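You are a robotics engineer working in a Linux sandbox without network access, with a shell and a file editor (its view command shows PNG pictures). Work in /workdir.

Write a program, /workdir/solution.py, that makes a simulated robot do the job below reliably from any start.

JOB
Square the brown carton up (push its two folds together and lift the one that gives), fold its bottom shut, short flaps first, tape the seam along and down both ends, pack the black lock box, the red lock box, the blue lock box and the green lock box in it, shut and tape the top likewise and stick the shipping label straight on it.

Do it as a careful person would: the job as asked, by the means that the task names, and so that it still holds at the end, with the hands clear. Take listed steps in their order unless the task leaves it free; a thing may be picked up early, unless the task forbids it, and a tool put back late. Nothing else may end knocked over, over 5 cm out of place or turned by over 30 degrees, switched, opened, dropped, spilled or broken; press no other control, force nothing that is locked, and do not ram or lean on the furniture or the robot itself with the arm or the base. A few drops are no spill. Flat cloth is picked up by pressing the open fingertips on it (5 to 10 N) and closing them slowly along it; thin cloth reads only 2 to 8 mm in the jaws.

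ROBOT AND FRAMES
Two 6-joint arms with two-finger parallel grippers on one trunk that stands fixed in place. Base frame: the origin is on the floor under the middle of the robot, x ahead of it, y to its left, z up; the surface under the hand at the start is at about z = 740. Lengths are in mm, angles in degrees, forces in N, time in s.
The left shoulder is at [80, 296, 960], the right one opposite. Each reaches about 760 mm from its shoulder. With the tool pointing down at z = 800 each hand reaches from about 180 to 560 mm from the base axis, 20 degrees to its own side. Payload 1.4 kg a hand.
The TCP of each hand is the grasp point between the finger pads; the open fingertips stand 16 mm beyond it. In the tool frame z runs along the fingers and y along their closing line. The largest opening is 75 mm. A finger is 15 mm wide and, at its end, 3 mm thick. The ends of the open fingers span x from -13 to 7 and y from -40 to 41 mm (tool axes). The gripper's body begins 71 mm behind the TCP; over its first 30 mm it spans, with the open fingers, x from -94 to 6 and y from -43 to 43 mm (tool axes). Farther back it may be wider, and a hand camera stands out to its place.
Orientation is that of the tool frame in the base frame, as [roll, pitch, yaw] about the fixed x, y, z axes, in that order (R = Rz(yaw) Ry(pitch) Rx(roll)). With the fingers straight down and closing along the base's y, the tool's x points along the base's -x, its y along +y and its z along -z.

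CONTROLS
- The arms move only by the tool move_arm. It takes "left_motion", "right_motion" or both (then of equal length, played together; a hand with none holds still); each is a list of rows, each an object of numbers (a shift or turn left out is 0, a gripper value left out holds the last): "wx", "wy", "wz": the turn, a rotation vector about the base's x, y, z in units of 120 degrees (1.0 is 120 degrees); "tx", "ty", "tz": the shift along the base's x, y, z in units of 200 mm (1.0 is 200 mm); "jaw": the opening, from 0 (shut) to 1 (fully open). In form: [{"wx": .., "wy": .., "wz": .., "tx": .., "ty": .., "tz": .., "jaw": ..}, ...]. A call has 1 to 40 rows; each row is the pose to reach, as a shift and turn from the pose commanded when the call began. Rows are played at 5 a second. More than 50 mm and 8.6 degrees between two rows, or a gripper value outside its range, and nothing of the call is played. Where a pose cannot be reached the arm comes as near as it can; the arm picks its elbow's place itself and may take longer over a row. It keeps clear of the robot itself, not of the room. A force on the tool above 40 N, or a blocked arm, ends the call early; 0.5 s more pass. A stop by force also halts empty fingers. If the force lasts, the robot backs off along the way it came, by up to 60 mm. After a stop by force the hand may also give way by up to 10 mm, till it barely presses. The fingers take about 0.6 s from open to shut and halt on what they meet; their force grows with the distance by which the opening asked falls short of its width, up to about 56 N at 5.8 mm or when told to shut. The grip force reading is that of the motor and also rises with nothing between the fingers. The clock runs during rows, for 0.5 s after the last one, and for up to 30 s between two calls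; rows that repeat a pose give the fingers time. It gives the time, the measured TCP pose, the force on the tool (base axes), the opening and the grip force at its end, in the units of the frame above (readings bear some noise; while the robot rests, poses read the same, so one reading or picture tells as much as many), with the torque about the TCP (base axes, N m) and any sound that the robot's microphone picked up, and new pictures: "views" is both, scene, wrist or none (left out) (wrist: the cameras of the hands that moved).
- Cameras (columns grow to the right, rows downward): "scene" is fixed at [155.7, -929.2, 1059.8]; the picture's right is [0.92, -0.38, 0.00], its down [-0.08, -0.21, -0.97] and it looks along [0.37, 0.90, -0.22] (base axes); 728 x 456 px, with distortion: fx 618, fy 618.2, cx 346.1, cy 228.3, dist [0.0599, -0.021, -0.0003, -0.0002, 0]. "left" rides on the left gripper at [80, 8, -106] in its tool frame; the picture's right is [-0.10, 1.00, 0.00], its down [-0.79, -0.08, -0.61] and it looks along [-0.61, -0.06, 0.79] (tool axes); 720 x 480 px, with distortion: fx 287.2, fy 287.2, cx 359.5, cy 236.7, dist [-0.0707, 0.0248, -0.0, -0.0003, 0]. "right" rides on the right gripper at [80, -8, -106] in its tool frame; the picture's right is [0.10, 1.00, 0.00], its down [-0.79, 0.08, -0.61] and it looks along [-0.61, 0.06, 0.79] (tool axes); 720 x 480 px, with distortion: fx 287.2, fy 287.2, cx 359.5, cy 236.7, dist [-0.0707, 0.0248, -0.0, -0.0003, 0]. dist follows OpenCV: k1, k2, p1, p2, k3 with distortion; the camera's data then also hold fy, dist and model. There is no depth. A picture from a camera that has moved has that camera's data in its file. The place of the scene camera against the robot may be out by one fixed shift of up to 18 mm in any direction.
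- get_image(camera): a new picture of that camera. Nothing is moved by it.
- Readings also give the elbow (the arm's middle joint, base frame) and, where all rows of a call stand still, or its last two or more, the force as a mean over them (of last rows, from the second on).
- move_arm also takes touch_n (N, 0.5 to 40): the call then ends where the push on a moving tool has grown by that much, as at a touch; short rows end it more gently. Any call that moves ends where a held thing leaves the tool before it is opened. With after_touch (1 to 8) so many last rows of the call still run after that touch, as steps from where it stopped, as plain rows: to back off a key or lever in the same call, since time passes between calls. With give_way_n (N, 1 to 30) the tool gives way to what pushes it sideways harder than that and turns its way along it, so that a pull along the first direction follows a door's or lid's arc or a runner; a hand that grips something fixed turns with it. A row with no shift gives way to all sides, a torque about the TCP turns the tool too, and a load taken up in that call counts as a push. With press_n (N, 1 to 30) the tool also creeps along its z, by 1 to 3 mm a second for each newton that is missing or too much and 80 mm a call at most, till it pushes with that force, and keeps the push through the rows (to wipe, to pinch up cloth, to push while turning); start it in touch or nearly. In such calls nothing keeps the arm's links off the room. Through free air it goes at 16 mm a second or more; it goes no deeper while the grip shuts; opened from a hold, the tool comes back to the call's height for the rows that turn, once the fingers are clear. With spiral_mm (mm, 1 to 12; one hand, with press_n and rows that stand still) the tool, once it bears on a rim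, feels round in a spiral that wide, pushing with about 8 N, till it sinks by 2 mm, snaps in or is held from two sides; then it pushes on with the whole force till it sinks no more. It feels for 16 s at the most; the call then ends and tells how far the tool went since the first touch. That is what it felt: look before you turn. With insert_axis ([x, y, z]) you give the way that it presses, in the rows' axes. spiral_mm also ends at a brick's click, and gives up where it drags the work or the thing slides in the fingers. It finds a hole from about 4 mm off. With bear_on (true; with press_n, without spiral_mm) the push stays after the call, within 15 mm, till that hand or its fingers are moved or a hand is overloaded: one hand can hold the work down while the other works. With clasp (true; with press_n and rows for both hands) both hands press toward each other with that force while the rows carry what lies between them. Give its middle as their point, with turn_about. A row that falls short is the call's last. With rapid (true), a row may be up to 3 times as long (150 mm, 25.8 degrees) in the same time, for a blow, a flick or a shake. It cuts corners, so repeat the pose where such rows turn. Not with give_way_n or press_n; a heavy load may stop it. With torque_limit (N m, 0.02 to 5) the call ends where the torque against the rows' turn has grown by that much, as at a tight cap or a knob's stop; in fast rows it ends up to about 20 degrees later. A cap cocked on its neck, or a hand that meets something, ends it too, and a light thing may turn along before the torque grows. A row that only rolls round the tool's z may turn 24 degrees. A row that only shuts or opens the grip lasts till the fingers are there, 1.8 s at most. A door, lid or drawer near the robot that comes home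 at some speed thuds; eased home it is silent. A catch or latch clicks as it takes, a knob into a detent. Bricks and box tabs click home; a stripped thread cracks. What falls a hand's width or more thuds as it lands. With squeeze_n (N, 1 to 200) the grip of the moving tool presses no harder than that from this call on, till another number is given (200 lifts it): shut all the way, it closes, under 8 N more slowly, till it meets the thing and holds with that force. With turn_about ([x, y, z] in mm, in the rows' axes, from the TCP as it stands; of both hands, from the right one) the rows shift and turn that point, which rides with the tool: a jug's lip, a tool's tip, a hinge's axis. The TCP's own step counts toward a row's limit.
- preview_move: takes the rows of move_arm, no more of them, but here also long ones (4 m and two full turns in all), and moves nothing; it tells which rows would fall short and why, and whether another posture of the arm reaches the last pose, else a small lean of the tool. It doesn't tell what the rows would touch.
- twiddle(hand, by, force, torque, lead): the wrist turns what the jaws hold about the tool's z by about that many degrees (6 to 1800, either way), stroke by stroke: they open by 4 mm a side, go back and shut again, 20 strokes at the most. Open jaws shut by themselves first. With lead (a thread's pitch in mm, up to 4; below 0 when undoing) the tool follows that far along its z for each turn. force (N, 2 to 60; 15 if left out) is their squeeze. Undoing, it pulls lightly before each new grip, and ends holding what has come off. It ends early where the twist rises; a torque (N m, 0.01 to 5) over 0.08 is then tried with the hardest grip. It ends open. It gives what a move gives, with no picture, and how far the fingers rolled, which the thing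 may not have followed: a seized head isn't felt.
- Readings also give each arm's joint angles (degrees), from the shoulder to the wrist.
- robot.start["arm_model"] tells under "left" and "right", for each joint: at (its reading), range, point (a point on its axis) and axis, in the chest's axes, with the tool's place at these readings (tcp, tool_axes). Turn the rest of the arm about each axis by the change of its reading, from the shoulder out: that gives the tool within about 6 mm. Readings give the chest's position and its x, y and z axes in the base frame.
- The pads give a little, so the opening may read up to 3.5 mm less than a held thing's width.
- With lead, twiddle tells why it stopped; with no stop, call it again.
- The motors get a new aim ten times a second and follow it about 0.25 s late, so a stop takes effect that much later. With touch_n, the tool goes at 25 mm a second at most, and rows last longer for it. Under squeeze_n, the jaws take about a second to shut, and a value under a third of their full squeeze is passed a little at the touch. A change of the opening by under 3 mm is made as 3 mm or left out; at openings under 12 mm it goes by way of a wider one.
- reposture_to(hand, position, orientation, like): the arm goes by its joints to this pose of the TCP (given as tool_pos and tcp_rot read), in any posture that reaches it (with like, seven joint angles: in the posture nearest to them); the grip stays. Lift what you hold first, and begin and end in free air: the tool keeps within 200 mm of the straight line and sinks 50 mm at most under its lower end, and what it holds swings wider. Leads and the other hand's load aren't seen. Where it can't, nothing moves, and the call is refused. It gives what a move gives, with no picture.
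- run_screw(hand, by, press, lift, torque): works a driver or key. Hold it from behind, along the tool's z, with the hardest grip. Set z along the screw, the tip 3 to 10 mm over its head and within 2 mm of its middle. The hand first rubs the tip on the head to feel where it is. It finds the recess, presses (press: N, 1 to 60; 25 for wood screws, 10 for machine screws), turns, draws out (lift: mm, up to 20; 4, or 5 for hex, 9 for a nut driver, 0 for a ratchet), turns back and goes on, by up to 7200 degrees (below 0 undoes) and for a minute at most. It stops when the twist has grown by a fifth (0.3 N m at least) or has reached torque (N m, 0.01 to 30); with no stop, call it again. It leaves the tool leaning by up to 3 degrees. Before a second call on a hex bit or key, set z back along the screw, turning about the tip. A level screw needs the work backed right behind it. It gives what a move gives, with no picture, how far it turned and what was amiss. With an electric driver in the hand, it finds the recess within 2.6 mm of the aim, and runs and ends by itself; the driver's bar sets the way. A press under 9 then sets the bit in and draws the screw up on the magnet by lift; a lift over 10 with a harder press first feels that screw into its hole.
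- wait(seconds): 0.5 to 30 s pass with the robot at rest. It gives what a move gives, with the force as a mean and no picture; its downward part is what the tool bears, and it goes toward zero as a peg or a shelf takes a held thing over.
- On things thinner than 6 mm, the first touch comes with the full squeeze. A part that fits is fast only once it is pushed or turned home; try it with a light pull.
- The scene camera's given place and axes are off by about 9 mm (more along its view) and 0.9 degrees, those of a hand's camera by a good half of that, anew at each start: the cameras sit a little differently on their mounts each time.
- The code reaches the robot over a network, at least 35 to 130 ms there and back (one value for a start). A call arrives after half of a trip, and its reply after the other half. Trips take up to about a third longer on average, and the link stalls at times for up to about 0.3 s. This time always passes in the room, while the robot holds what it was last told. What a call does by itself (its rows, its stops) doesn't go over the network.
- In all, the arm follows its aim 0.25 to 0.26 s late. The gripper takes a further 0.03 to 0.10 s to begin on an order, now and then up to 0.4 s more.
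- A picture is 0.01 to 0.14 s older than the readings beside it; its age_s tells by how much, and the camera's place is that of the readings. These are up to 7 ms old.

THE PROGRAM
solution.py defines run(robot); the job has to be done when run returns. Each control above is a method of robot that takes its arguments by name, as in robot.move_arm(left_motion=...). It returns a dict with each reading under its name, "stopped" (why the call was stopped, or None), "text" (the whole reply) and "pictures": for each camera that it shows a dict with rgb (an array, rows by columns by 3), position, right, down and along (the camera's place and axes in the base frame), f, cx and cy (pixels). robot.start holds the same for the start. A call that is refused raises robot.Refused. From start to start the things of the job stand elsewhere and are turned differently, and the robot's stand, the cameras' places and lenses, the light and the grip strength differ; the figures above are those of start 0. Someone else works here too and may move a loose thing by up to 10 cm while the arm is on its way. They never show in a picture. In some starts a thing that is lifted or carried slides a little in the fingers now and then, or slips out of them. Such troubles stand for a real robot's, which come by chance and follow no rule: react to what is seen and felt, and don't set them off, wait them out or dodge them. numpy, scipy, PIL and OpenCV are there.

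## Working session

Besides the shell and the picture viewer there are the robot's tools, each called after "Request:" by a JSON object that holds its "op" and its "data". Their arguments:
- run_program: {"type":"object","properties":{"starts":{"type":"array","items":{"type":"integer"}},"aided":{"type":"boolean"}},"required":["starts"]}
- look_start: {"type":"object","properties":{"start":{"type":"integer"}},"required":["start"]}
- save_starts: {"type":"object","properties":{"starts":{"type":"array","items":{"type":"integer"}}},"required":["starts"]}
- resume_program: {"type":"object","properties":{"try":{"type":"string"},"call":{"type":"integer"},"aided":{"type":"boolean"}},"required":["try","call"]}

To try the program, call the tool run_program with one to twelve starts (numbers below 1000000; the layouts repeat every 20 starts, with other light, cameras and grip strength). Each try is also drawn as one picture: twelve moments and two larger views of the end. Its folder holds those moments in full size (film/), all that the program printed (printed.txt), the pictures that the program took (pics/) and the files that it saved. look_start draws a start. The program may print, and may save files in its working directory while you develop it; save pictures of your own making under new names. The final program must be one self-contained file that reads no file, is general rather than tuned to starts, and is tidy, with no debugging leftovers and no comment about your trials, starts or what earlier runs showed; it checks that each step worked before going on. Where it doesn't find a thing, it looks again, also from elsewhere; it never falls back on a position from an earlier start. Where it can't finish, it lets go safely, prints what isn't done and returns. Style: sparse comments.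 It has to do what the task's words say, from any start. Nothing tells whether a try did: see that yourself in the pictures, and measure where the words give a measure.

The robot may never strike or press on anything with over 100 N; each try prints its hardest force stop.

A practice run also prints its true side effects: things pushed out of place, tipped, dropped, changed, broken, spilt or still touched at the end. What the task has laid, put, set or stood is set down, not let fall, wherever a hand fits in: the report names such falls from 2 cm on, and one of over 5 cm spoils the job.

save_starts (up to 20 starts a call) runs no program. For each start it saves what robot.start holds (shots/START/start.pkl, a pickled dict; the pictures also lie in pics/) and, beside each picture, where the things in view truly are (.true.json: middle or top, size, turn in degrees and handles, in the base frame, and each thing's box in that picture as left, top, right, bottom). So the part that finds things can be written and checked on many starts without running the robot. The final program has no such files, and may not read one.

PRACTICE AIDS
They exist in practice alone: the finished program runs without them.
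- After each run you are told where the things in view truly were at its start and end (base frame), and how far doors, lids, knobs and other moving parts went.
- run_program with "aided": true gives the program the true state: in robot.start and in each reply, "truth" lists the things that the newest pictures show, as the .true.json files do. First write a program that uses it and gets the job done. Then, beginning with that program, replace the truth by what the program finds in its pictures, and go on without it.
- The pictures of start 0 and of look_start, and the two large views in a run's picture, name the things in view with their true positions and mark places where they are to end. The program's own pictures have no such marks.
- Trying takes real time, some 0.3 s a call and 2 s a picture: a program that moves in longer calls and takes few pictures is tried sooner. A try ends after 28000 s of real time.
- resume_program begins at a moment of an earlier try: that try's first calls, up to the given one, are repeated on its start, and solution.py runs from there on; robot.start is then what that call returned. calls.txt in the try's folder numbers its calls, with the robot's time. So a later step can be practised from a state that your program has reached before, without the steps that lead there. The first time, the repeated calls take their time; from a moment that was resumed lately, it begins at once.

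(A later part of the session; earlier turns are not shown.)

```bash
cd /workdir/dev; cat sight.py find.py
```

```text
class Plan(View):
    """What most pictures show on one level, as seen from straight above."""

    def __init__(self, views, z, step=2.):
        self.grid, self.step = level_grid(z, step, (-80, -800), (900, 520)), step
        weights = np.zeros((5,) + self.grid.shape[:2], np.float32)
        tones = np.zeros(weights.shape + (3,), np.int16)
        for view in views:
            tone, seen = view.sample(self.grid, view.tone)
            steep = seen / ((self.grid - view.T[:3, 3]) ** 2).sum(-1) * (view.T[2, 3] - z)
            i, j = np.nonzero(steep > weights.min(0))
            slot = weights[:, i, j].argmin(0)
            weights[slot, i, j], tones[slot, i, j] = steep[i, j], tone[i, j]
        tones = np.where(weights[..., None] > 0, tones, np.take_along_axis(tones, weights.argmax(0)[None, ..., None], 0))
        self.tone, self.free = np.sort(tones, 0)[2], (weights.max(0) > 0).astype(np.uint8)

    def project(self, P):
        return (P[..., :2] - self.grid[0, 0, :2]) / [self.step, -self.step]

    def sight(self, P):
        return 0 * P - 1e4 * Z, np.full(P.shape[:-1], self.step)


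def ramp(x, zero, one):
    return np.clip((x - zero) / (one - zero), 0, 1)


def like_card(t):
    return ramp(t[..., 0] - t[..., 1], .18, .36) * ramp(np.abs(t[..., 0] + .62 * t[..., 1]), .2, .1)


def like_paper(t):
    return ramp(np.hypot(t[..., 0], t[..., 1] + .05), .3, .12)


def like_tape(t):
    return ramp(t[..., 0] - t[..., 1], 0, .3)


def like_blue(t):
    return ramp(t[..., 1] - t[..., 0], .12, .32) * ramp(t[..., 1], -.02, .06)


def like_table(t):
    return ramp(t[..., 0], -.04, -.09) * ramp(t[..., 0], -.4, -.3) * ramp(t[..., 1], .06, 0)


def contrast(inner, outer):
    return np.sqrt(((inner - outer) ** 2) @ np.array([3, 3, 1], np.float32))


class Shape:
    """A thing as convex faces that follow from some values (first x, y, yaw), each face with the colour to be expected on it."""

    def __init__(self, faces, likes, step, doubt=(30, 30, 20)):
        self.faces = faces if callable(faces) else lambda p: apply(place(p), np.array(faces))
        self.likes, self.step, self.doubt = likes, step, np.array(doubt, float)

    def likeness(self, face, inner, outer):
        like = lambda t: np.choose(np.minimum(face, len(self.likes) - 1), [f(t) for f in self.likes])
        return like(inner) * (inner[..., 2] > outer[..., 2] if self.likes[0] is like_paper else 1 - .7 * like(outer))

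    def rims(self, view, faces, spacing):
        """Points on the outlines in view: each one's face, its weights of the corners, and the way out across the line of sight."""
        count, corners = faces.shape[:2]
        edges = np.roll(faces, -1, 1) - faces
        parts = np.maximum(norm(edges, axis=-1) / spacing + .5, 1).astype(int).ravel()
        first = np.repeat(np.arange(len(parts)), parts)
        share = np.concatenate([(np.arange(n) + .5) / n for n in parts])[:, None]
        face, eye = first // corners, np.eye(count * corners)
        W = eye[first] * (1 - share) + eye[face * corners + (first + 1) % corners] * share
        P = W @ faces.reshape(-1, 3)
        ray = unit(view.sight(P)[0])
        out = unit(np.cross(edges.reshape(-1, 3)[first], ray) + 1e-9)
        lean = (out * (P - faces.mean(1)[face])).sum(1)
        out *= np.sign(lean)[:, None]
        P = P + 3 * out
        normals = unit(np.cross(edges[:, 0], edges[:, corners // 4]))
        back = (P @ normals.T - (faces[:, 0] * normals).sum(1)) / (ray @ normals.T + 1e-9)
        Q = P[:, None] - back[..., None] * ray[:, None]
        within = ((Q[:, :, None] - faces) * np.cross(normals[:, None], edges)).sum(-1).min(-1) > 0
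        kind = np.minimum(np.arange(count), len(self.likes) - 1)
        keep = ~(within & (back > np.where(kind[face, None] == kind, -20, 8))).any(1) & (np.abs(lean) > 2)
        return face[keep], W[keep], out[keep]

    def search(self, views, guess, span, turns, count=1):
        """The best places and yaws on a grid round a guess."""
        shifts = np.transpose(combinations(*[np.arange(-(s // self.step), s // self.step + 1) * self.step for s in np.broadcast_to(span, 2)], [0.]))
        scores = np.zeros((len(turns), len(shifts)))
        for row, angle in zip(scores, turns):
            faces = self.faces(guess + angle * (np.arange(len(guess)) == 2))
            for view in views:
                face, W, out = self.rims(view, faces, 4 * self.step)
                P = W @ faces.reshape(-1, 3)
                for k in range(0, len(shifts) if len(P) else 0, 4000):
                    (inner, a), (outer, b) = [view.tones(P + s * self.step * out + shifts[k:k + 4000, None]) for s in (-.8, .8)]
                    row[k:k + 4000] += (self.likeness(face, inner, outer) * np.tanh(2 * contrast(inner, outer)) * (a & b)).mean(1)
        found = []
        for n in range(count):
            i, j = np.unravel_index(scores.argmax(), scores.shape)
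            found.append(guess + np.r_[shifts[j, :2], turns[i], np.zeros(len(guess) - 3)])
            scores[:, norm(shifts - shifts[j], axis=1) < 35] = -1
        return found

    def fit(self, views, guess):
        """Draws the outlines onto the edges in the pictures. Gives the values, the share of the outline in view that was met, and the length met."""
        p, spacing = np.array(guess, float), min(self.step, 8)
        across = np.linspace(-1, 1, 33)[:, None]
        for reach in np.geomspace(1.3 * self.step, 2, 5):
            faces, rows = self.faces(p), []
            for view in views:
                face, W, out = self.rims(view, faces, spacing)
                if not len(face):
                    continue
                P = W @ faces.reshape(-1, 3)
                pixel = view.sight(P)[1]
                t, half = (reach + pixel) * across, np.maximum(pixel, reach / 14)
                (deep, _), (inner, a), (outer, b), (beyond, _) = [view.tones(P + (t + s * half)[..., None] * out) for s in (-2.2, -1, 1, 2.2)]
                edge = contrast(inner, outer) * self.likeness(face, deep, beyond)
                peak = np.argmax(np.sqrt(edge) * (1 - .5 * across ** 2), 0), np.arange(len(P))
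                near = np.maximum(edge - .7 * edge[peak], 0) * (np.abs(t - t[peak]) < 2 * half)
                target = (P * out).sum(1) + (near * t).sum(0) / (near.sum(0) + 1e-9)
                strength = ramp(edge[peak], .04, .3) * (peak[0] % 32 > 0)
                rows.append([x[(a & b)[10:23].all(0)] for x in (W, out, target, strength, .4 + .6 * pixel)])
            if sum(len(r[0]) for r in rows) < 6:
                return p, 0., 0.
            W, out, target, strength, noise = map(np.concatenate, zip(*rows))
            miss = lambda p: (W @ self.faces(p).reshape(-1, 3) * out).sum(1) - target
            J = np.array([miss(p + d) - miss(p - d) for d in .5 * np.eye(len(p))]).T
            for width in reach / np.array([1, 2, 3, 5]):
                r = miss(p)
                w = strength / (noise + width / 3) ** 2 / (1 + (r / (noise + width)) ** 2) ** 2 / 2
                p = p - np.linalg.solve(J.T * w @ J + np.diag(self.doubt ** -2), J.T @ (w * r) + (p - guess) / self.doubt ** 2)
        met = ramp(strength, 0, .4) * ramp(np.abs(miss(p)) / noise, 4, 2)
        return p, met.mean(), met.sum() * spacing

    def spot(self, views, guess, least, span=120, turns=np.arange(-48, 49, 6), right=lambda p: True):
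        """The values that fit best, near a guess or else within a span of it; None where too little of the outline is met."""
        guess = np.array(guess, float)
        fits = [self.fit(views, guess)]
        if fits[0][1] < (1 + least[0]) / 2 or fits[0][2] < least[1] or not right(fits[0][0]):
            fits += [self.fit(views, p) for p in self.search(views, guess, span, turns, 4)]
        self.fits = fits = [f for f in fits if right(f[0])]
        fits = [f for f in fits if f[1] > least[0] and f[2] > least[1]]
        return max(fits, key=lambda f: f[1] * f[2])[0] if fits else None

    def carried(self, view, F, doubt, slips):
        """The true pose of a thing in the hand that should be at F and may have slipped by one of the given amounts."""
        local = self.faces(np.zeros(3)) - TABLE * Z
        moved = lambda p: F @ pose(p[:3], turn(p[3:]))
        free = Shape(lambda p: apply(moved(p), local), self.likes, self.step, doubt)
        p, share, length = max((free.fit([view], np.array(slip, float)) for slip in slips), key=lambda f: f[1] * f[2])
        return moved(p), share, length


def place(p, z=TABLE):
    return pose([p[0], p[1], z], turn(Z, p[2]))


def placing(T):
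    return np.array([T[0, 3], T[1, 3], bearing(T[:3, 0])])


def rectangle(x0, x1, y0, y1, z=0.):
    return np.array([[x0, y0, z], [x1, y0, z], [x1, y1, z], [x0, y1, z]], float)


def ring(corners, parts=4):
    return np.linspace(corners, np.roll(corners, -1, 0), parts, endpoint=False, axis=1).reshape(-1, 3)


def circle(x, y, z, radius):
    return np.array([[x, y, z] + radius * heading(a) for a in np.arange(16) * 22.5])


BOX_TOP = Shape([rectangle(-43, 43, -23.3, 23.3, 36)], [like_paper], 5)
LABEL_TOP = Shape([rectangle(-38, 38, -57, 57, 75)], [like_paper], 6)
FLAT_CARTON = Shape([rectangle(-119, 119, -40, 109, 9), rectangle(-122, 122, -261, -40, 11)], [like_card], 12)
GUN = Shape([circle(35, 7, 54, 55.3), circle(35, 7, 54, 37.2), ring(rectangle(-154, -24, -29, -10, 46))] +
            [ring(rectangle(-154, -24, 15, 46, y)[:, [0, 2, 1]]) for y in (-29, -10)], [like_tape, like_blue, like_blue], 8)
LEAFLET = Shape([[[-210, -98, 2], [210, -98, 2], [210, 52, 262], [-210, 52, 262]]], [like_paper], 18)
BOX_TONES = {'black': (0, 0), 'red': (.75, -.05), 'blue': (-.33, .45), 'green': (-.45, -.27)}


def box_colour(views, B):
    border = apply(B, ring(rectangle(-45.5, 45.5, -26, 26, 36), 10))[None]
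    tones = np.concatenate([t[m] for t, m in (v.tones(border) for v in views)] + [np.zeros((1, 3))])
    return min(BOX_TONES, key=lambda c: np.median(norm(tones[:, :2] - BOX_TONES[c], axis=1)))


def table_outline(plan):
    mask = cv2.morphologyEx(((like_table(plan.tone / 1000) > .5) & (plan.free > 0)).astype(np.uint8), cv2.MORPH_OPEN, np.ones((9, 9)))
    count, parts, stats, _ = cv2.connectedComponentsWithStats(mask)
    large = np.isin(parts, 1 + np.flatnonzero(stats[1:, cv2.CC_STAT_AREA] > 4000))
    return cv2.convexHull(plan.grid[large][:, :2].astype(np.float32))


LONG, WIDE, TALL, FLAP, CARD = 223., 153., 91., 75., 3.5
SIDES = (0, 90, 180, 270)


def carton_pose(x, y, yaw, height=None):
    """The middle of the carton's walls, z toward the end that is worked on: standing, or (no height) lying with that end toward the robot."""
    if height is None:
        return pose([x, y, TABLE + (WIDE + CARD) / 2], turn(Z, yaw) @ turn(Y, -90))
    return pose([x, y, TABLE + height], turn(Z, yaw))


def flap_pose(side, angle):
    """A flap's frame in the carton's: origin on its crease, z toward its edge, x outward. Side is the wall's bearing."""
    across, up = (WIDE / 2, TALL / 2) if side % 180 == 0 else (LONG / 2, TALL / 2 - CARD)
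    return pose(R=turn(Z, side)) @ pose([across, 0, up], turn(-Y, angle))


def outline(below):
    return np.transpose(combinations([-WIDE / 2 - 2, WIDE / 2 + 2], [-LONG / 2 - 2, LONG / 2 + 2], [-TALL / 2 - below, TALL / 2 + FLAP]))


def carton_blocks(K, flaps, below):
    blocks = {'carton inside': block(K, [-WIDE / 2, -LONG / 2, -TALL / 2 - below], [WIDE / 2, LONG / 2, TALL / 2])}
    for side, angle in zip(SIDES, flaps):
        half = (LONG if side % 180 == 0 else WIDE) / 2
        blocks[f'carton wall {side}'] = block(K @ flap_pose(side, 0), [-2, -half, -TALL - below], [2, half, 0])
        blocks[f'carton flap {side:03}'] = block(K @ flap_pose(side, angle), [-2, 2 - half, 0], [2, half - 2, FLAP])
    return blocks


def carton_shape(lying, below, shut=False):
    """Values: x, y, yaw, how far the walls are out of square, and the angles of the four flaps."""
    def faces(p):
        c, s = np.cos(np.radians(p[3])), np.sin(np.radians(p[3]))
        out = []
        for side, angle in zip(SIDES, p[4:]):
            half, F = (LONG if side % 180 == 0 else WIDE) / 2, flap_pose(side, 0)
            low = F[2, 3] + TALL / 2 + below - CARD * (side % 180 > 0 and below == FLAP)
            out += [apply(F, rectangle(-low, 0, -half - 1.5, half + 1.5, CARD / 2)[:, ::-1]),
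                    apply(flap_pose(side, angle), rectangle(0, FLAP, 2 - half, half - 2, CARD / 2 * shut)[:, ::-1])]
        K = shifted(carton_pose(*p[:3]), (c - 1) * WIDE / 2 * Z) if lying else carton_pose(*p[:3], TALL / 2 + below)
        return apply(K, np.array(out) @ np.array([[c, s, 0], Y, Z]))
    return Shape(faces, [like_card], 12, [30, 30, 15, 15 if lying else 3 if below == FLAP else .5] + [2 if shut else 12] * 4)


LOOKS = ((330, 330, 1010, 0, 12, 0, 0), (300, 400, 1000, 40, 15, 0, 0), (330, 300, 980, -50, 20, 0, 0), (400, 330, 950, -75, 40, 0, 0),
         (380, 200, 930, -17, 5, 0, 100), (430, 200, 980, -20, 30, -25, 0), (500, 100, 940, -24, 45, 0, 90), (380, 60, 960, -30, 20, 10, 0),
         (320, 120, 1030, -10, 30, 0, 0), (420, 120, 960, 35, 25, 0, 0), (370, 40, 920, -40, 5, 0, -100), (480, 40, 940, -32, 45, 0, -90),
         (330, 240, 920, 0, 25, -30, 0), (370, 440, 990, 25, 5, 0, 0), (190, 530, 1020, 55, 2, 0, 0))
BOX = np.array([95., 56., 36.])
COLOURS = ('black', 'red', 'blue', 'green')


class Seeing(Body):
    """Knows where the things are, and looks for them."""

    def seen(self):
        views = [self.view(h) for h in HANDS if h in self.reply.get('pictures', {})]
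        for view in views:
            view.hide_balls(*self.other(view.hand).balls(self.other(view.hand).now))
        return views

    def sweep(self, looks):
        views = []
        for i in range(len(looks)):
            goals = {}
            for h, k in (('right', i), ('left', (i + len(looks) // 2) % len(looks))):
                x, y, z, yaw, tilt, side, roll = looks[k]
                s = SIDE[h]
                T = pose([60, 300 * s, 0], turn(Z, -s * np.arange(0, 81, 4))) @ pose([x - 60, (y - 300) * s, z], facing(yaw * s, tilt, side * s, roll * s))
                goals[h] = T[np.argmax(block_gap(*self.arms[h].balls(T, 0), *self.blocks['wall']) > 5)]
            self.travel(**goals, hold=2, jaw={h: 0 for h in HANDS}, views='wrist')
            views += self.seen()
        return views

    def survey(self):
        """Pictures of the table from many sides, which also tell how the arms truly stand."""
        self.blocks['unknown'] = block(pose(), [-500, -900, 0], [900, 900, TABLE + 110])
        self.blocks['wall'] = block(pose(), [-500, 410, 0], [1500, 900, 2000])
        views = self.seen()
        for looks in (LOOKS, np.add(LOOKS, [-25, 10, -10, 8, 5, 0, 0])[::2]):
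            views += self.sweep(looks)
            missing = self.take_stock(views) if calibrate(views, self.arms) else ['table']
            if not missing:
                self.home = self.gun
                del self.blocks['unknown']
                return views
        raise Failed('not found: ' + ', '.join(missing))

    def take_stock(self, views):
        def found(shape, z, middle, span, turns, least, count=1):
            plan = Plan(views, TABLE + z)
            fits = [shape.fit([plan], p) for p in shape.search([plan], np.array(middle, float), span, turns, count)]
            return [p for p, share, length in sorted(fits, key=lambda f: f[2]) if share > least], plan

        self.top = table_outline(Plan(views, TABLE, 3.))
        corners = cv2.approxPolyDP(self.top, 15, True)[:, 0].astype(float)
        for a, b in zip(corners, np.roll(corners, -1, 0)):
            if norm(b - a) > 200 and abs(wrap(bearing(b - a) - 160)) < 45:
                self.blocks['wall'] = block(place([*a, bearing(b - a)]), [-1500, -500, 0], [1500, -8, 2000])
        self.boxes, self.label, self.flat, self.gun = {}, None, None, None
        for p in found(LABEL_TOP, 75, [540, 80, -90], (320, 400), np.arange(-90, 90, 7.5), .85, 2)[0]:
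            self.put_label(place(p))
        places, plan = found(BOX_TOP, 36, [480, 60, 0], (340, 420), np.arange(0, 180, 7.5), .85, 8)
        for p in places:
            if self.label is None or norm(p[:2] - self.label[:2, 3]) > 75:
                self.put_box(box_colour([plan], place(p)), place(p))
        for p in found(FLAT_CARTON, 10, [420, -80, 0], 240, np.arange(-90, 90, 5), .65)[0]:
            self.put_flat(place(p))
        for p in found(GUN, 52, [350, -400, 0], (350, 300), np.arange(-90, 90, 6), .4, 2)[0]:
            near = [v for v in views if v.tones(apply(place(p), [[[-60, -19, 46], [35, 7, 54]]]))[1].all()]
            p = GUN.spot(sorted(near, key=lambda v: norm(v.T[:2, 3] - p[:2]))[:4], p, (.7, 500), 24, np.arange(-24, 25, 3))
            if p is not None:
                self.put_gun(place(p))
        near = [v for v in views if v.hand == 'right'][::2]
        p, share, length = LEAFLET.fit(views, LEAFLET.search(near, np.array([680, -320, -110.]), (250, 330), np.arange(-60, 61, 6))[0])
        if share > .4:
            self.blocks['leaflet'] = block(place(p) @ pose(-98 * Y, turn(X, -30)), [-212, 0, -5], [212, 150, 302])
            self.leaflet = place(p)
        things = {'label': self.label, 'carton': self.flat, 'tape gun': self.gun, **{c + ' box': self.boxes.get(c) for c in COLOURS}}
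        return [name for name, F in things.items() if F is None]

    def on_table(self, P):
        """How far inside the table's edge these points lie."""
        corners = self.top[:, 0].astype(float)
        inward = unit(np.roll(corners, -1, 0) - corners) @ [[0, 1], [-1, 0]]
        return (P[..., :2] @ inward.T - (corners * inward).sum(1)).min(-1)

    def watch(self, target, hands=HANDS, far=330., rise=55., swing=0., skip=(), **options):
        """Pictures of a point, each from as near to the wanted distance and direction as there is room."""
        azimuth, height, roll, out = combinations(np.arange(-60, 61, 15), np.arange(35, 86, 10), np.arange(-60, 61, 20), [.7, .85, 1, 1.2])
        line, goals, before = turn(-Y, 17) @ Z, {}, {h: self.arms[h].q for h in hands}
        try:
            for h in hands:
                arm, toward = self.arms[h], bearing(target - [60, 300 * SIDE[h], 0])
                R = facing(toward + azimuth, 73 - height) @ turn(line, roll)
                T = pose(target, R) @ pose(-far * out[:, None] * line - [80, 8 * SIDE[h], -106])
                bonus = -np.abs(height - rise) / 3 - np.abs(azimuth - swing * SIDE[h]) / 8 - np.abs(roll) / 10 - 20 * np.abs(out - 1)
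                found = self.ranked(h, T[:, None], skip, None, bonus, False, 40, 40)
                if found:
                    goals[h] = T[found[0][1]]
                    arm.q = arm.joints(goals[h])
        finally:
            for h in hands:
                self.arms[h].q = before[h]
        if not goals:
            return []
        self.travel(**goals, skip=skip, hold=2, views='wrist', **options)
        return self.seen()

    def find(self, name, target, spot, views=(), hands=HANDS, far=330., **options):
        """What spot makes of the given pictures or, failing that, of new ones from several sides."""
        for look in (None, (far, 55, 0), (far + 70, 70, 30), (far + 100, 45, -30)):
            views = self.watch(target, hands, *look, **options) if look else views
            found = spot(views) if views else None
            if found is not None:
                return found
        raise Failed(f'the {name} cannot be found')

    def find_flat(self, views=()):
        spot = lambda views: FLAT_CARTON.spot(views, placing(self.flat), (.65, 450))
        self.put_flat(place(self.find('flat carton', apply(self.flat, -75 * Y), spot, views, far=380.)))

    def find_gun(self, views=()):
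        spot = lambda views: GUN.spot(views, placing(self.gun), (.65, 300))
        self.put_gun(place(self.find('tape gun', apply(self.gun, [-30, 0, 40]), spot, views, ('right',), 300.)))

    def find_box(self, colour, views=(), hands=HANDS):
        spot = lambda views: BOX_TOP.spot(views, placing(self.boxes[colour]), (.8, 130), 130, np.arange(-90, 90, 7.5),
                                          lambda p: box_colour(views, place(p)) == colour)
        self.put_box(colour, place(self.find(colour + ' box', apply(self.boxes[colour], 36 * Z), spot, views, hands)))

    def find_carton(self, views=(), hands=HANDS, **options):
        """Where the squared carton is now; gives how far its walls are out of square."""
        K, shut = self.carton, min(self.flaps.values()) > 80
        lying = K[2, 2] < .5
        guess = [*K[:2, 3], bearing(K[:3, 1]) - 90, self.shear, *self.flaps.values()]
        shape = self.shape = carton_shape(lying, self.below, shut)
        p = self.find('carton', K[:3, 3], lambda views: shape.spot(views, guess, (.55, 400)), views, hands, 380., **options)
        self.shear = p[3]
        self.put_carton(carton_pose(*p[:3], None if lying else TALL / 2 + self.below), p[4:], self.below)

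    def arrive(self, goals, **options):
        """Travels to the goals and looks at the carton from there. Gives the small shift that it has made, or None."""
        K = self.carton
        self.travel(**goals, hold=2, views='wrist', **options)
        self.find_carton(self.seen())
        if np.less(apart(K, self.carton), (12, 5)).all() and all(apart(self.arms[h].goal, T)[0] < 5 for h, T in goals.items()):
            return self.carton @ inv(K)

    def put_box(self, colour, B):
        self.boxes[colour] = B
        self.blocks[colour] = block(B, [-BOX[0] / 2, -BOX[1] / 2, 0], BOX * [.5, .5, 1])

    def put_gun(self, F):
        self.gun = F
        self.blocks['gun roll'] = block(F, [-19, -47, 0], [89, 61, 58])
        self.blocks['gun handle'] = block(F, [-153, -31, 0], [0, -7, 48])
        self.blocks['gun head'] = block(F, [60, -64, 0], [154, -20, 58])

    def put_label(self, F):
        self.label = F
        self.blocks['feeder'] = block(F, [-60, -33, 0], [60, 86, 75])
        self.blocks['label'] = block(F, [-38, -57, 72], [38, 57, 76])

    def put_flat(self, C):
        self.flat = C
        self.blocks['carton'] = block(C, [-122, -262, 0], [122, 112, 13])

    def put_carton(self, K, flaps=(0, 0, 0, 0), below=FLAP):
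        self.carton, self.flaps, self.below = K, dict(zip(SIDES, flaps)), below
        self.blocks.pop('carton', None)
        self.blocks.update(carton_blocks(K, flaps, below))
```

```bash
cd /workdir/dev; cat boxes.py job.py
```

```text
BOX_BALLS = np.array([[x, y, 18, 18] for x in (-30, 0, 30) for y in (-10, 10)] +
                     [[x, y, z, 5] for x in (-43, 0, 43) for y in (-23.5, 23.5) for z in (5, 31)])


def box_grip(lean, offset, way_round=0, depth=17):
    """The tool in a box's frame, its fingers on the long sides."""
    lean, offset, way_round, depth = np.broadcast_arrays(lean, offset, way_round, depth)
    return pose(R=turn(Z, way_round)) @ tip_at(np.stack([offset, 0 * offset, BOX[2] - depth], -1), turn(-Y, lean) @ axes(-Z, x=X))


def over(T):
    """Short ways down to these tool poses."""
    return np.stack([shifted(T @ pose(-35 * Z), 25 * Z), shifted(T, 24 * Z), T], -3)


def askew(side):
    return pose(18 * Z, turn(X, side)) @ pose(-18 * Z)


class Boxes(Seeing):
    """Finds room on the table and moves the lock boxes."""

    def room_for(self, F, lo, hi, skip):
        """How far a footprint at the places F stays from the other things."""
        P = apply(F[..., None, :, :], ring(rectangle(lo[0], hi[0], lo[1], hi[1], 12), 10))
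        return np.min([block_gap(P, 0, *b) for name, b in self.blocks.items() if not name.startswith(('table', *skip))], 0)

    def box_gap(self, B, blocks):
        P = apply(B[..., None, :, :], BOX_BALLS[:, :3])
        return np.min([block_gap(P, BOX_BALLS[:, 3], *b) for b in blocks], 0)

    def choose_work_place(self):
        """Where the carton is to stand, and what has to stay free for it."""
        x, y, yaw = combinations([410, 425, 440], np.arange(-165, -84, 10), [39])
        F = pose(np.c_[x, y, 0 * x + TABLE], turn(Z, yaw))
        skip = ('carton', 'platform', *COLOURS)
        room = np.minimum(self.room_for(F, [-90, -120], [155, 120], skip), 50) + np.minimum(self.room_for(F, [-30, -200], [30, 0], (*skip, 'gun')), 50)
        edge = self.on_table(apply(F[:, None], rectangle(-90, 90, -115, 115))).min(1)
        self.work = F[np.argmax(room + np.minimum(edge, 20) * 3 - np.hypot(x - 425, y + 135) / 3)]
        self.zone = block(self.work, [-95, -125, 0], [155, 125, 36])
        print('work', placing(self.work), room.max(), edge.max())
        self.make_room([self.zone])

    def make_room(self, blocks):
        for colour in sorted(set(COLOURS) & set(self.blocks), key=lambda c: self.box_gap(self.boxes[c], blocks)):
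            if self.box_gap(self.boxes[colour], blocks) < 5:
                self.move_box(colour, self.free_places(colour, blocks))

    def free_places(self, colour, avoid=(), grip=None):
        """Places for a box on the table, best first; with a grip, those at which the right hand can take it so."""
        x, y, yaw = combinations(np.arange(235, 690, 25), np.arange(-385, 400, 25), np.arange(0, 360 if grip is not None else 180, 20))
        B = pose(np.c_[x, y, 0 * x + TABLE], turn(Z, yaw))
        room = self.box_gap(B, [self.zone, *avoid] + [b for name, b in self.blocks.items() if name not in ('table', colour)])
        sides = self.box_gap(B[:, None] @ pose([[0, 30, 0], [0, -30, 0]]), [b for name, b in self.blocks.items() if name not in ('table', colour)]).min(1)
        usable = (room > 18) & (sides > 0) & (self.on_table(B[:, :3, 3]) > 60)
        B, bonus = B[usable], np.minimum(room, 50)[usable] / 10
        if grip is None:
            handy = [np.abs(norm(B[:, :2, 3] - [60, 300 * SIDE[h]], axis=1) - 380) / 40 + np.abs(B[:, 1, 3] - 150) / 60 - bonus for h in HANDS]
            return B[np.transpose([np.argsort(cost)[:160:4] for cost in handy]).ravel()]
        return B[[i for score, i in self.ranked('right', over(B @ grip), (colour, 'table'), 75, bonus)[:120:2]]]

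    def hold_box(self, h, grip):
        self.grip = grip
        self.arms[h].held = np.c_[apply(inv(grip), BOX_BALLS[:, :3]), BOX_BALLS[:, 3]]

    def take_box(self, h, colour, grip, side=0):
        """False where the box is no longer where it was, or is missed."""
        arm, B = self.arms[h], self.boxes[colour]
        above = over(B @ askew(side) @ grip)[0]
        self.travel(**{h: above}, jaw={h: 75}, hold=2, views='wrist')
        self.find_box(colour, self.seen())
        if not np.less(apart(B, self.boxes[colour]), (12, 8)).all() or apart(arm.goal, above)[0] > 5:
            return False
        way = over(self.boxes[colour] @ askew(side) @ grip)
        self.go(**{h: way[1:]}, speed=60, hold=1)
        self.stay(h, jaw={h: 0}, hold=4, squeeze_n=20)
        if not 51 < arm.width < 59:
            self.stay(h, jaw={h: 75}, hold=2)
            self.go(**{h: way[1::-1]}, speed=70)
            return False
        del self.blocks[colour]
        self.hold_box(h, grip)
        self.go(**{h: way[1::-1]}, speed=70, hold=1, views='wrist')
        return self.check_box(h, colour)

    def check_box(self, h, colour):
        """Looks how the box sits in the fingers. False where it has left them."""
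        arm = self.arms[h]
        B = arm.now @ inv(self.grip)
        if arm.width < 45:
            arm.held = np.zeros((0, 4))
            self.put_box(colour, place(placing(B)))
            self.find_box(colour)
            return False
        seen, share, length = BOX_TOP.carried(self.seen()[0], B, [10, 1.5, 5, 1.5, 6, 1.5], [[x, 0, z, 0, 0, 0] for x in (0, -8, 8) for z in (0, -6)])
        print('   in hand', colour, (inv(B) @ seen)[:3, 3], rotvec((inv(B) @ seen)[:3, :3]), round(share, 2), round(length))
        if share > .8 and length > 100:
            self.hold_box(h, inv(seen) @ arm.now)
        self.show_box(h, colour)
        return True

    def plan_move(self, colour, places):
        lean, offset, way_round, side = combinations(np.arange(-60, 61, 10), [-20, 0, 20], [0, 180], [-24, -16, -8, 0, 8, 16, 24])
        grips = box_grip(lean, offset, way_round, 20)
        ease = -np.abs(side) - np.abs(lean) / 15 - np.abs(offset) / 10
        options = []
        for h in HANDS:
            found = self.ranked(h, over(self.boxes[colour] @ askew(side) @ grips), (colour, 'table'), 75, ease, most=8)
            if not found or not len(places):
                continue
            score, i = np.array(found[:40]).T
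            k, j = combinations(np.arange(len(i)), np.arange(2 * len(places)))
            i, goals = i.astype(int)[k], places[j // 2] @ pose(R=turn(Z, 180. * (j % 2)))
            options += [(s, h, grips[i[n]], side[i[n]], goals[n])
                        for s, n in self.ranked(h, over(goals @ grips[i]), (colour, 'table'), 70, score[k] - j / 24, count=20)[:1]]
        if not options:
            raise Failed(f'no way to move the {colour} box')
        return max(options, key=lambda o: o[0])

    def move_box(self, colour, places):
        """Sets a box down at one of these places, the earlier the better."""
        for attempt in range(5):
            score, h, grip, side, goal = self.plan_move(colour, places)
            print('move', colour, h, score, side, placing(goal))
            self.park(self.other(h).hand)
            if not self.take_box(h, colour, grip, side):
                continue
            self.travel(**{h: over(goal @ grip)[0]}, views='wrist')
            if not self.check_box(h, colour):
                continue
            way = over(goal @ self.grip)
            self.go(**{h: way[1:]}, speed=50, hold=1)
            self.stay(h, jaw={h: 75}, hold=2)
            self.arms[h].held = np.zeros((0, 4))
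            self.put_box(colour, goal)
            self.go(**{h: way[1::-1]}, speed=80, hold=1, views='wrist')
            return self.find_box(colour, self.seen())
        raise Failed(f'the {colour} box cannot be taken')


FLAT_PLACE = np.array([465., -90, 0])


class Job(Boxes):
    def on_wall(self, angle, x, R):
        """The fingertips under the fold that rises, in the flat carton's frame."""
        angle = np.asarray(angle, float)
        c, s = np.cos(np.radians(angle)), np.sin(np.radians(angle))
        r, out = np.interp(angle, [0, 45, 90, 110], [154.5, 149, 142, 138]), np.interp(angle, [0, 6, 45, 90], [1, 6, 7, 6])
        p = np.stack([0 * c, -109.5 - r * c - out * s, 4 + r * s - out * c], -1)
        return tip_at(p + x * X, turn(X, np.interp(angle, [20, 90], [0, 10])) @ R)

    def plan_square(self, C):
        """A way for the left fingertips in between the layers and a place for the right ones, in the carton's frame."""
        tilt, side, roll, y = combinations([28, 36, 45], np.arange(-50, 31, 10), [90, -90], [10, 40, 70, 95])
        way = np.array([[-135, 0, 40], [-135, 0, 6], [-116, 0, 6], [-114, 0, 3]]) + y[:, None, None] * Y
        pins = tip_at(way, facing(0, tilt, side, roll)[:, None])
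        borne = np.flatnonzero(self.on_table(apply(C, way[:, -1])) > 8)
        bonus = 4 * (roll > 0) - tilt / 10 - np.abs(side + 15) / 8 - np.abs(y - 40) / 30
        left = self.ranked('left', C @ pins[borne], ('carton', 'table'), 0, bonus[borne], count=40)
        tilt, side, yaw, x = combinations([-10, 0, 10, 20, 30, 40], [3, 10], [-30, -15, 0, 15, 30], [-30, -15, 0, 15, 30])
        R = facing(yaw, tilt, side)
        arcs = self.on_wall([0, 10, 30, 60, 90, 115, 135], x[:, None, None], R[:, None])
        arcs[:, 0, 1, 3] -= 6
        right = self.ranked('right', C @ arcs, ('carton', 'table'), 0, -np.abs(yaw) / 6 - np.abs(tilt - 10) / 12 - np.abs(x + 15) / 20, count=40)
        score, i, j = self.pair({'left': C @ pins[borne][:, [3] * 7], 'right': C @ arcs}, {'left': left, 'right': right})
        print('square', placing(C), left[:1], right[:1], score)
        return (pins[borne[i]], x[j], R[j]) if score > 18 and self.plan_stand(carton_pose(*placing(C) - [6, 0, 0])) else None

    def flat_place(self):
        """A place to which the flat carton can be drawn and where there is room to square it up."""
        C, outline = self.flat, ([-122, -261], [122, 110], ('carton', 'platform'))
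        moves = np.transpose(combinations(np.arange(-100, 221, 20), np.arange(-100, 161, 20), np.arange(-40, 41, 10)))
        goals = pose(apply(C, -75 * Y) + moves * [1, 1, 0], turn(Z, moves[:, 2]) @ C[:3, :3]) @ pose(75 * Y)
        room = self.room_for(goals, *outline)
        cost = norm(moves * [1, 1, 3], axis=1) / 2 + norm((np.array([placing(G) for G in goals]) - FLAT_PLACE) * [1, .7, 2.5], axis=1) - 3 * np.minimum(room, 25)
        usable = (room > 8) & (goals[:, 0, 3] > 430) & (self.on_table(apply(goals, [-122, 40, 0])) > 20)
        least = min(self.room_for(C, *outline) - 2, 8)
        free = (G for G in goals[usable][np.argsort(cost[usable])[:200]] if self.room_for(blend(C, G, np.linspace(0, 1, 8)), *outline).min() > least)
        return next((G for G, attempt in zip(free, range(8)) if self.plan_square(G)), None)

    def slide_flat(self):
        """Moves boxes that are in the way; then fingertips pressed on the flat carton draw it to a better place."""
        zone = block(place(FLAT_PLACE), [-150, -261, 0], [122, 110, 36])
        order, blocks = sorted(COLOURS, key=lambda c: self.box_gap(self.boxes[c], [zone])), self.blocks
        for count in range(5):
            self.blocks = {name: b for name, b in blocks.items() if name not in order[:count]}
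            G, self.blocks = self.flat_place(), blocks
            if G is not None:
                break
        else:
            raise Failed('no room to square the carton up')
        print('clear', order[:count])
        for colour in order[:count]:
            self.move_box(colour, self.free_places(colour, [block(G, [-190, -270, 0], [130, 150, 36])]))
        self.find_flat()
        C = self.flat
        tilt, way_round, x, y = combinations(np.arange(-20, 31, 10), [0, 30, -30, 60, -60, 90, -90], [-25, 0, 25, 50], [-110, -75, -40])
        holds = tip_at(np.c_[x, y, 0 * x + 8], facing(0, tilt, 0, way_round))
        ways = shifted(blend(C, G, [0, 0, .5, 1, 1]) @ holds[:, None], np.array([50, 0, 0, 0, 50])[:, None] * Z)
        found = [(score, h, i) for h in HANDS for score, i in self.ranked(h, ways, ('carton', 'table'), 70, -np.abs(tilt) / 5 - np.hypot(x, y + 75) / 15, False, count=20)]
        if not found:
            raise Failed('the flat carton is out of reach')
        score, h, i = max(found)
        print('slide', placing(G), h, score, tilt[i], way_round[i], x[i], y[i])
        self.travel(**{h: ways[i, 0]}, jaw={h: 70})
        self.go(**{h: shifted(ways[i, 1], 3 * Z)}, speed=60)
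        self.go(**{h: ways[i, 1]}, rows=4, push={h: -8 * Z})
        along = unit(ways[i, 3, :3, 3] - ways[i, 1, :3, 3] + 1e-6)
        self.stay(h, push={h: 2 * along - 8 * Z})
        self.go(**{h: ways[i, 2:4]}, speed=40, spin=15, hold=1)
        self.state(self.arms[h].exerted())
        self.stay(h, push={h: 0 * Z})
        self.go(**{h: ways[i, 4]})
        self.put_flat(G)

    def square(self):
        """Holds the lower layer down and lifts the far fold, over the upright until the walls stay square."""
        for attempt in range(5):
            plan, C = self.plan_square(self.flat), self.flat
            if plan is None:
                self.slide_flat()
                self.find_flat()
                continue
            pin, x, R = plan
            self.travel(left=C @ shifted(pin[0], 40 * Z), right=C @ shifted(self.on_wall(0, x, R), [0, -6, 90]), jaw={h: 0 for h in HANDS}, hold=2, views='wrist')
            self.find_flat(self.seen())
            if np.less(apart(C, self.flat), (12, 4)).all() and apart(self.left.goal, C @ shifted(pin[0], 40 * Z))[0] < 5:
                break
        else:
            raise Failed('the flat carton does not stay where it can be squared up')
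        C = self.flat
        pin, at = C @ pin, lambda *angles: C @ self.on_wall(angles, x, R)
        start = shifted(at(0)[0], -6 * C[:3, 1])
        self.go(left=pin[:2], speed=60)
        self.go(left=pin[2], speed=25)
        self.go(left=pin[3], speed=5, push={'left': -12 * Z})
        self.go(right=start, speed=60)
        self.go(right=at(0), speed=10, push={'right': 4 * unit((pin[3] - start)[:3, 3] * [1, 1, 0])})
        self.go(right=at(6, 12, 20, 30), speed=35)
        self.go(right=at(40, 50, 60), speed=60, push={'right': C[:3, 1]}, views='wrist')
        self.state()
        top, low, shape = 133, 60, carton_shape(True, FLAP)
        for attempt in range(5):
            self.go(right=at(*np.linspace(low, top, 8)[1:]), speed=110, hold=25, push={'right': -Z})
            self.state()
            self.go(left=self.left.goal, right=at(*np.linspace(top, low, 8)[1:]), speed=70, hold=2, push={'right': 0 * Z}, views='wrist')
            views = self.seen()
            fits = [shape.fit(views, [*placing(C @ pose(WIDE / 2 * np.sin(np.radians(s)) * Y)), s, 0, 0, 0, 0]) for s in range(-28, 21, 8)]
            p, share, length = max(fits, key=lambda f: f[1] * f[2])
            print('walls', p, share, length, self.wall_angle())
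            if p[3] > -3:
                break
            top = min(top - p[3] * .5, 145)
        self.go(left=shifted(pin[3], -70 * pin[3, :3, 2]), right=shifted(self.right.goal, 40 * Z), push={'left': 0 * Z})
        self.shear = p[3]
        self.put_carton(carton_pose(*p[:3]))
        self.find_carton()

    def on_flap(self, side, angles, along, R, r=60.):
        """Tool poses with the shut fingertips on the outside of a flap."""
        F = self.carton @ flap_pose(side, np.asarray(angles, float))
        return tip_at(apply(F, np.stack(np.broadcast_arrays(6., along, r), -1)), R, [-1.5, 0, 12])

    def plan_stand(self, K, below=FLAP, sag=4.):
        """The carton's way from lying to standing at the work place, the hand for it and that hand's way."""
        goal, t = carton_pose(*placing(self.work), TALL / 2 + below), np.linspace(0, 1, 9)[1:]
        start = bearing(K[:3, 1]) - 90
        y, swing, roll, off = combinations([-50, -25, 0, 25, 50], [-55, -45, -30, -15, 0, 15, 30, 45, 55], [90, -90], [0, -10, -20])
        path = pose(blend(K, goal, t)[:, :3, 3], turn(Z, start + np.interp(t, [.2, 1], [0, wrap(bearing(goal[:3, 0]) - start, 180)])) @ turn(Y, 90 * t - 90))
        path = shifted(path, (TABLE + np.interp(t, [.3, .6], [0, 15]) - apply(path[:, None], outline(below))[..., 2].min(-1))[:, None] * Z)
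        end = pose(goal[:3, 3], path[-1:, :3, :3])
        grips = pose(y[:, None] * Y + 54 * Z, turn(X, swing) @ DOWN @ turn(Z, roll))
        first = K @ pose(flap_pose(0, 0)[:3, 3]) @ pose(54 * Z, turn(-Y, off)) @ pose(-54 * Z) @ grips
        carried = np.r_[path, end, end] @ flap_pose(0, np.r_[np.interp(t, [0, .4], [-12, -sag]), -sag, 0]) @ grips[:, None]
        ways = np.concatenate([(first @ pose(-55 * Z))[:, None], first[:, None], carried, carried[:, -1:] @ pose(-45 * Z)], 1)
        flaps, found = [b for name, b in carton_blocks(K, (0, 0, 0, 0), below).items() if 'flap' in name], []
        for h in HANDS:
            free = np.flatnonzero(np.min([block_gap(*self.arms[h].balls(first, 30), *b) for b in flaps], 0) > 2)
            bonus = (off / 4 - np.abs(y) / 20 - np.abs(swing) / 20)[free]
            found += [(score, h, free[i]) for score, i in self.ranked(h, ways[free], ('carton', *COLOURS), 20, bonus, count=40)]
        score, h, i = max(found, default=(-99, None, 0))
        self.info = round(score, 1), y[i], swing[i], roll[i], off[i]
        return (path, h, ways[i]) if score > -3 else None

    def stand_up(self):
        """Takes the lying carton by its upper long flap, lets it swing under the hand and stands it at the work place."""
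        for attempt in range(6):
            plan = self.plan_stand(self.carton, self.below)
            if plan is None:
                raise Failed('no way to stand the carton up')
            path, h, way = plan
            print('stand', h, self.info)
            swept = [block(K, *outline(self.below)[[0, -1]]) for K in path]
            print('   swept', {n[:8]: round(min(block_gap(apply(b[0], self.corners(b[1])), 0, *s) for s in swept)) for n, b in self.blocks.items() if n.startswith(('gun', 'feeder', *COLOURS))})
            self.make_room(swept)
            self.park(self.other(h).hand)
            moved = self.arrive({h: way[0]}, jaw={h: 36})
            if moved is None:
                continue
            way[:3] = moved @ way[:3]
            self.go(**{h: way[1]}, speed=60)
            self.stay(h, jaw={h: 0}, hold=4, squeeze_n=25)
            if 1 < self.arms[h].width < 6:
                self.go(**{h: way[2:-3]}, speed=100, spin=30, hold=3)
                self.go(**{h: way[-3]}, speed=30)
                self.go(**{h: way[-2]}, spin=20, hold=2)
                self.state(self.arms[h].width)
                self.put_carton(carton_pose(*placing(self.work), TALL / 2 + self.below), below=self.below)
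            self.stay(h, jaw={h: 36}, hold=3)
            self.go(**{h: self.arms[h].goal @ pose(-45 * Z)}, speed=80)
            self.find_carton()
            if self.carton[2, 2] > .5:
                return
        raise Failed('the carton does not stand up')

    def corners(self, half):
        return np.transpose(combinations(*[np.linspace(-a, a, 5) for a in half]))
```

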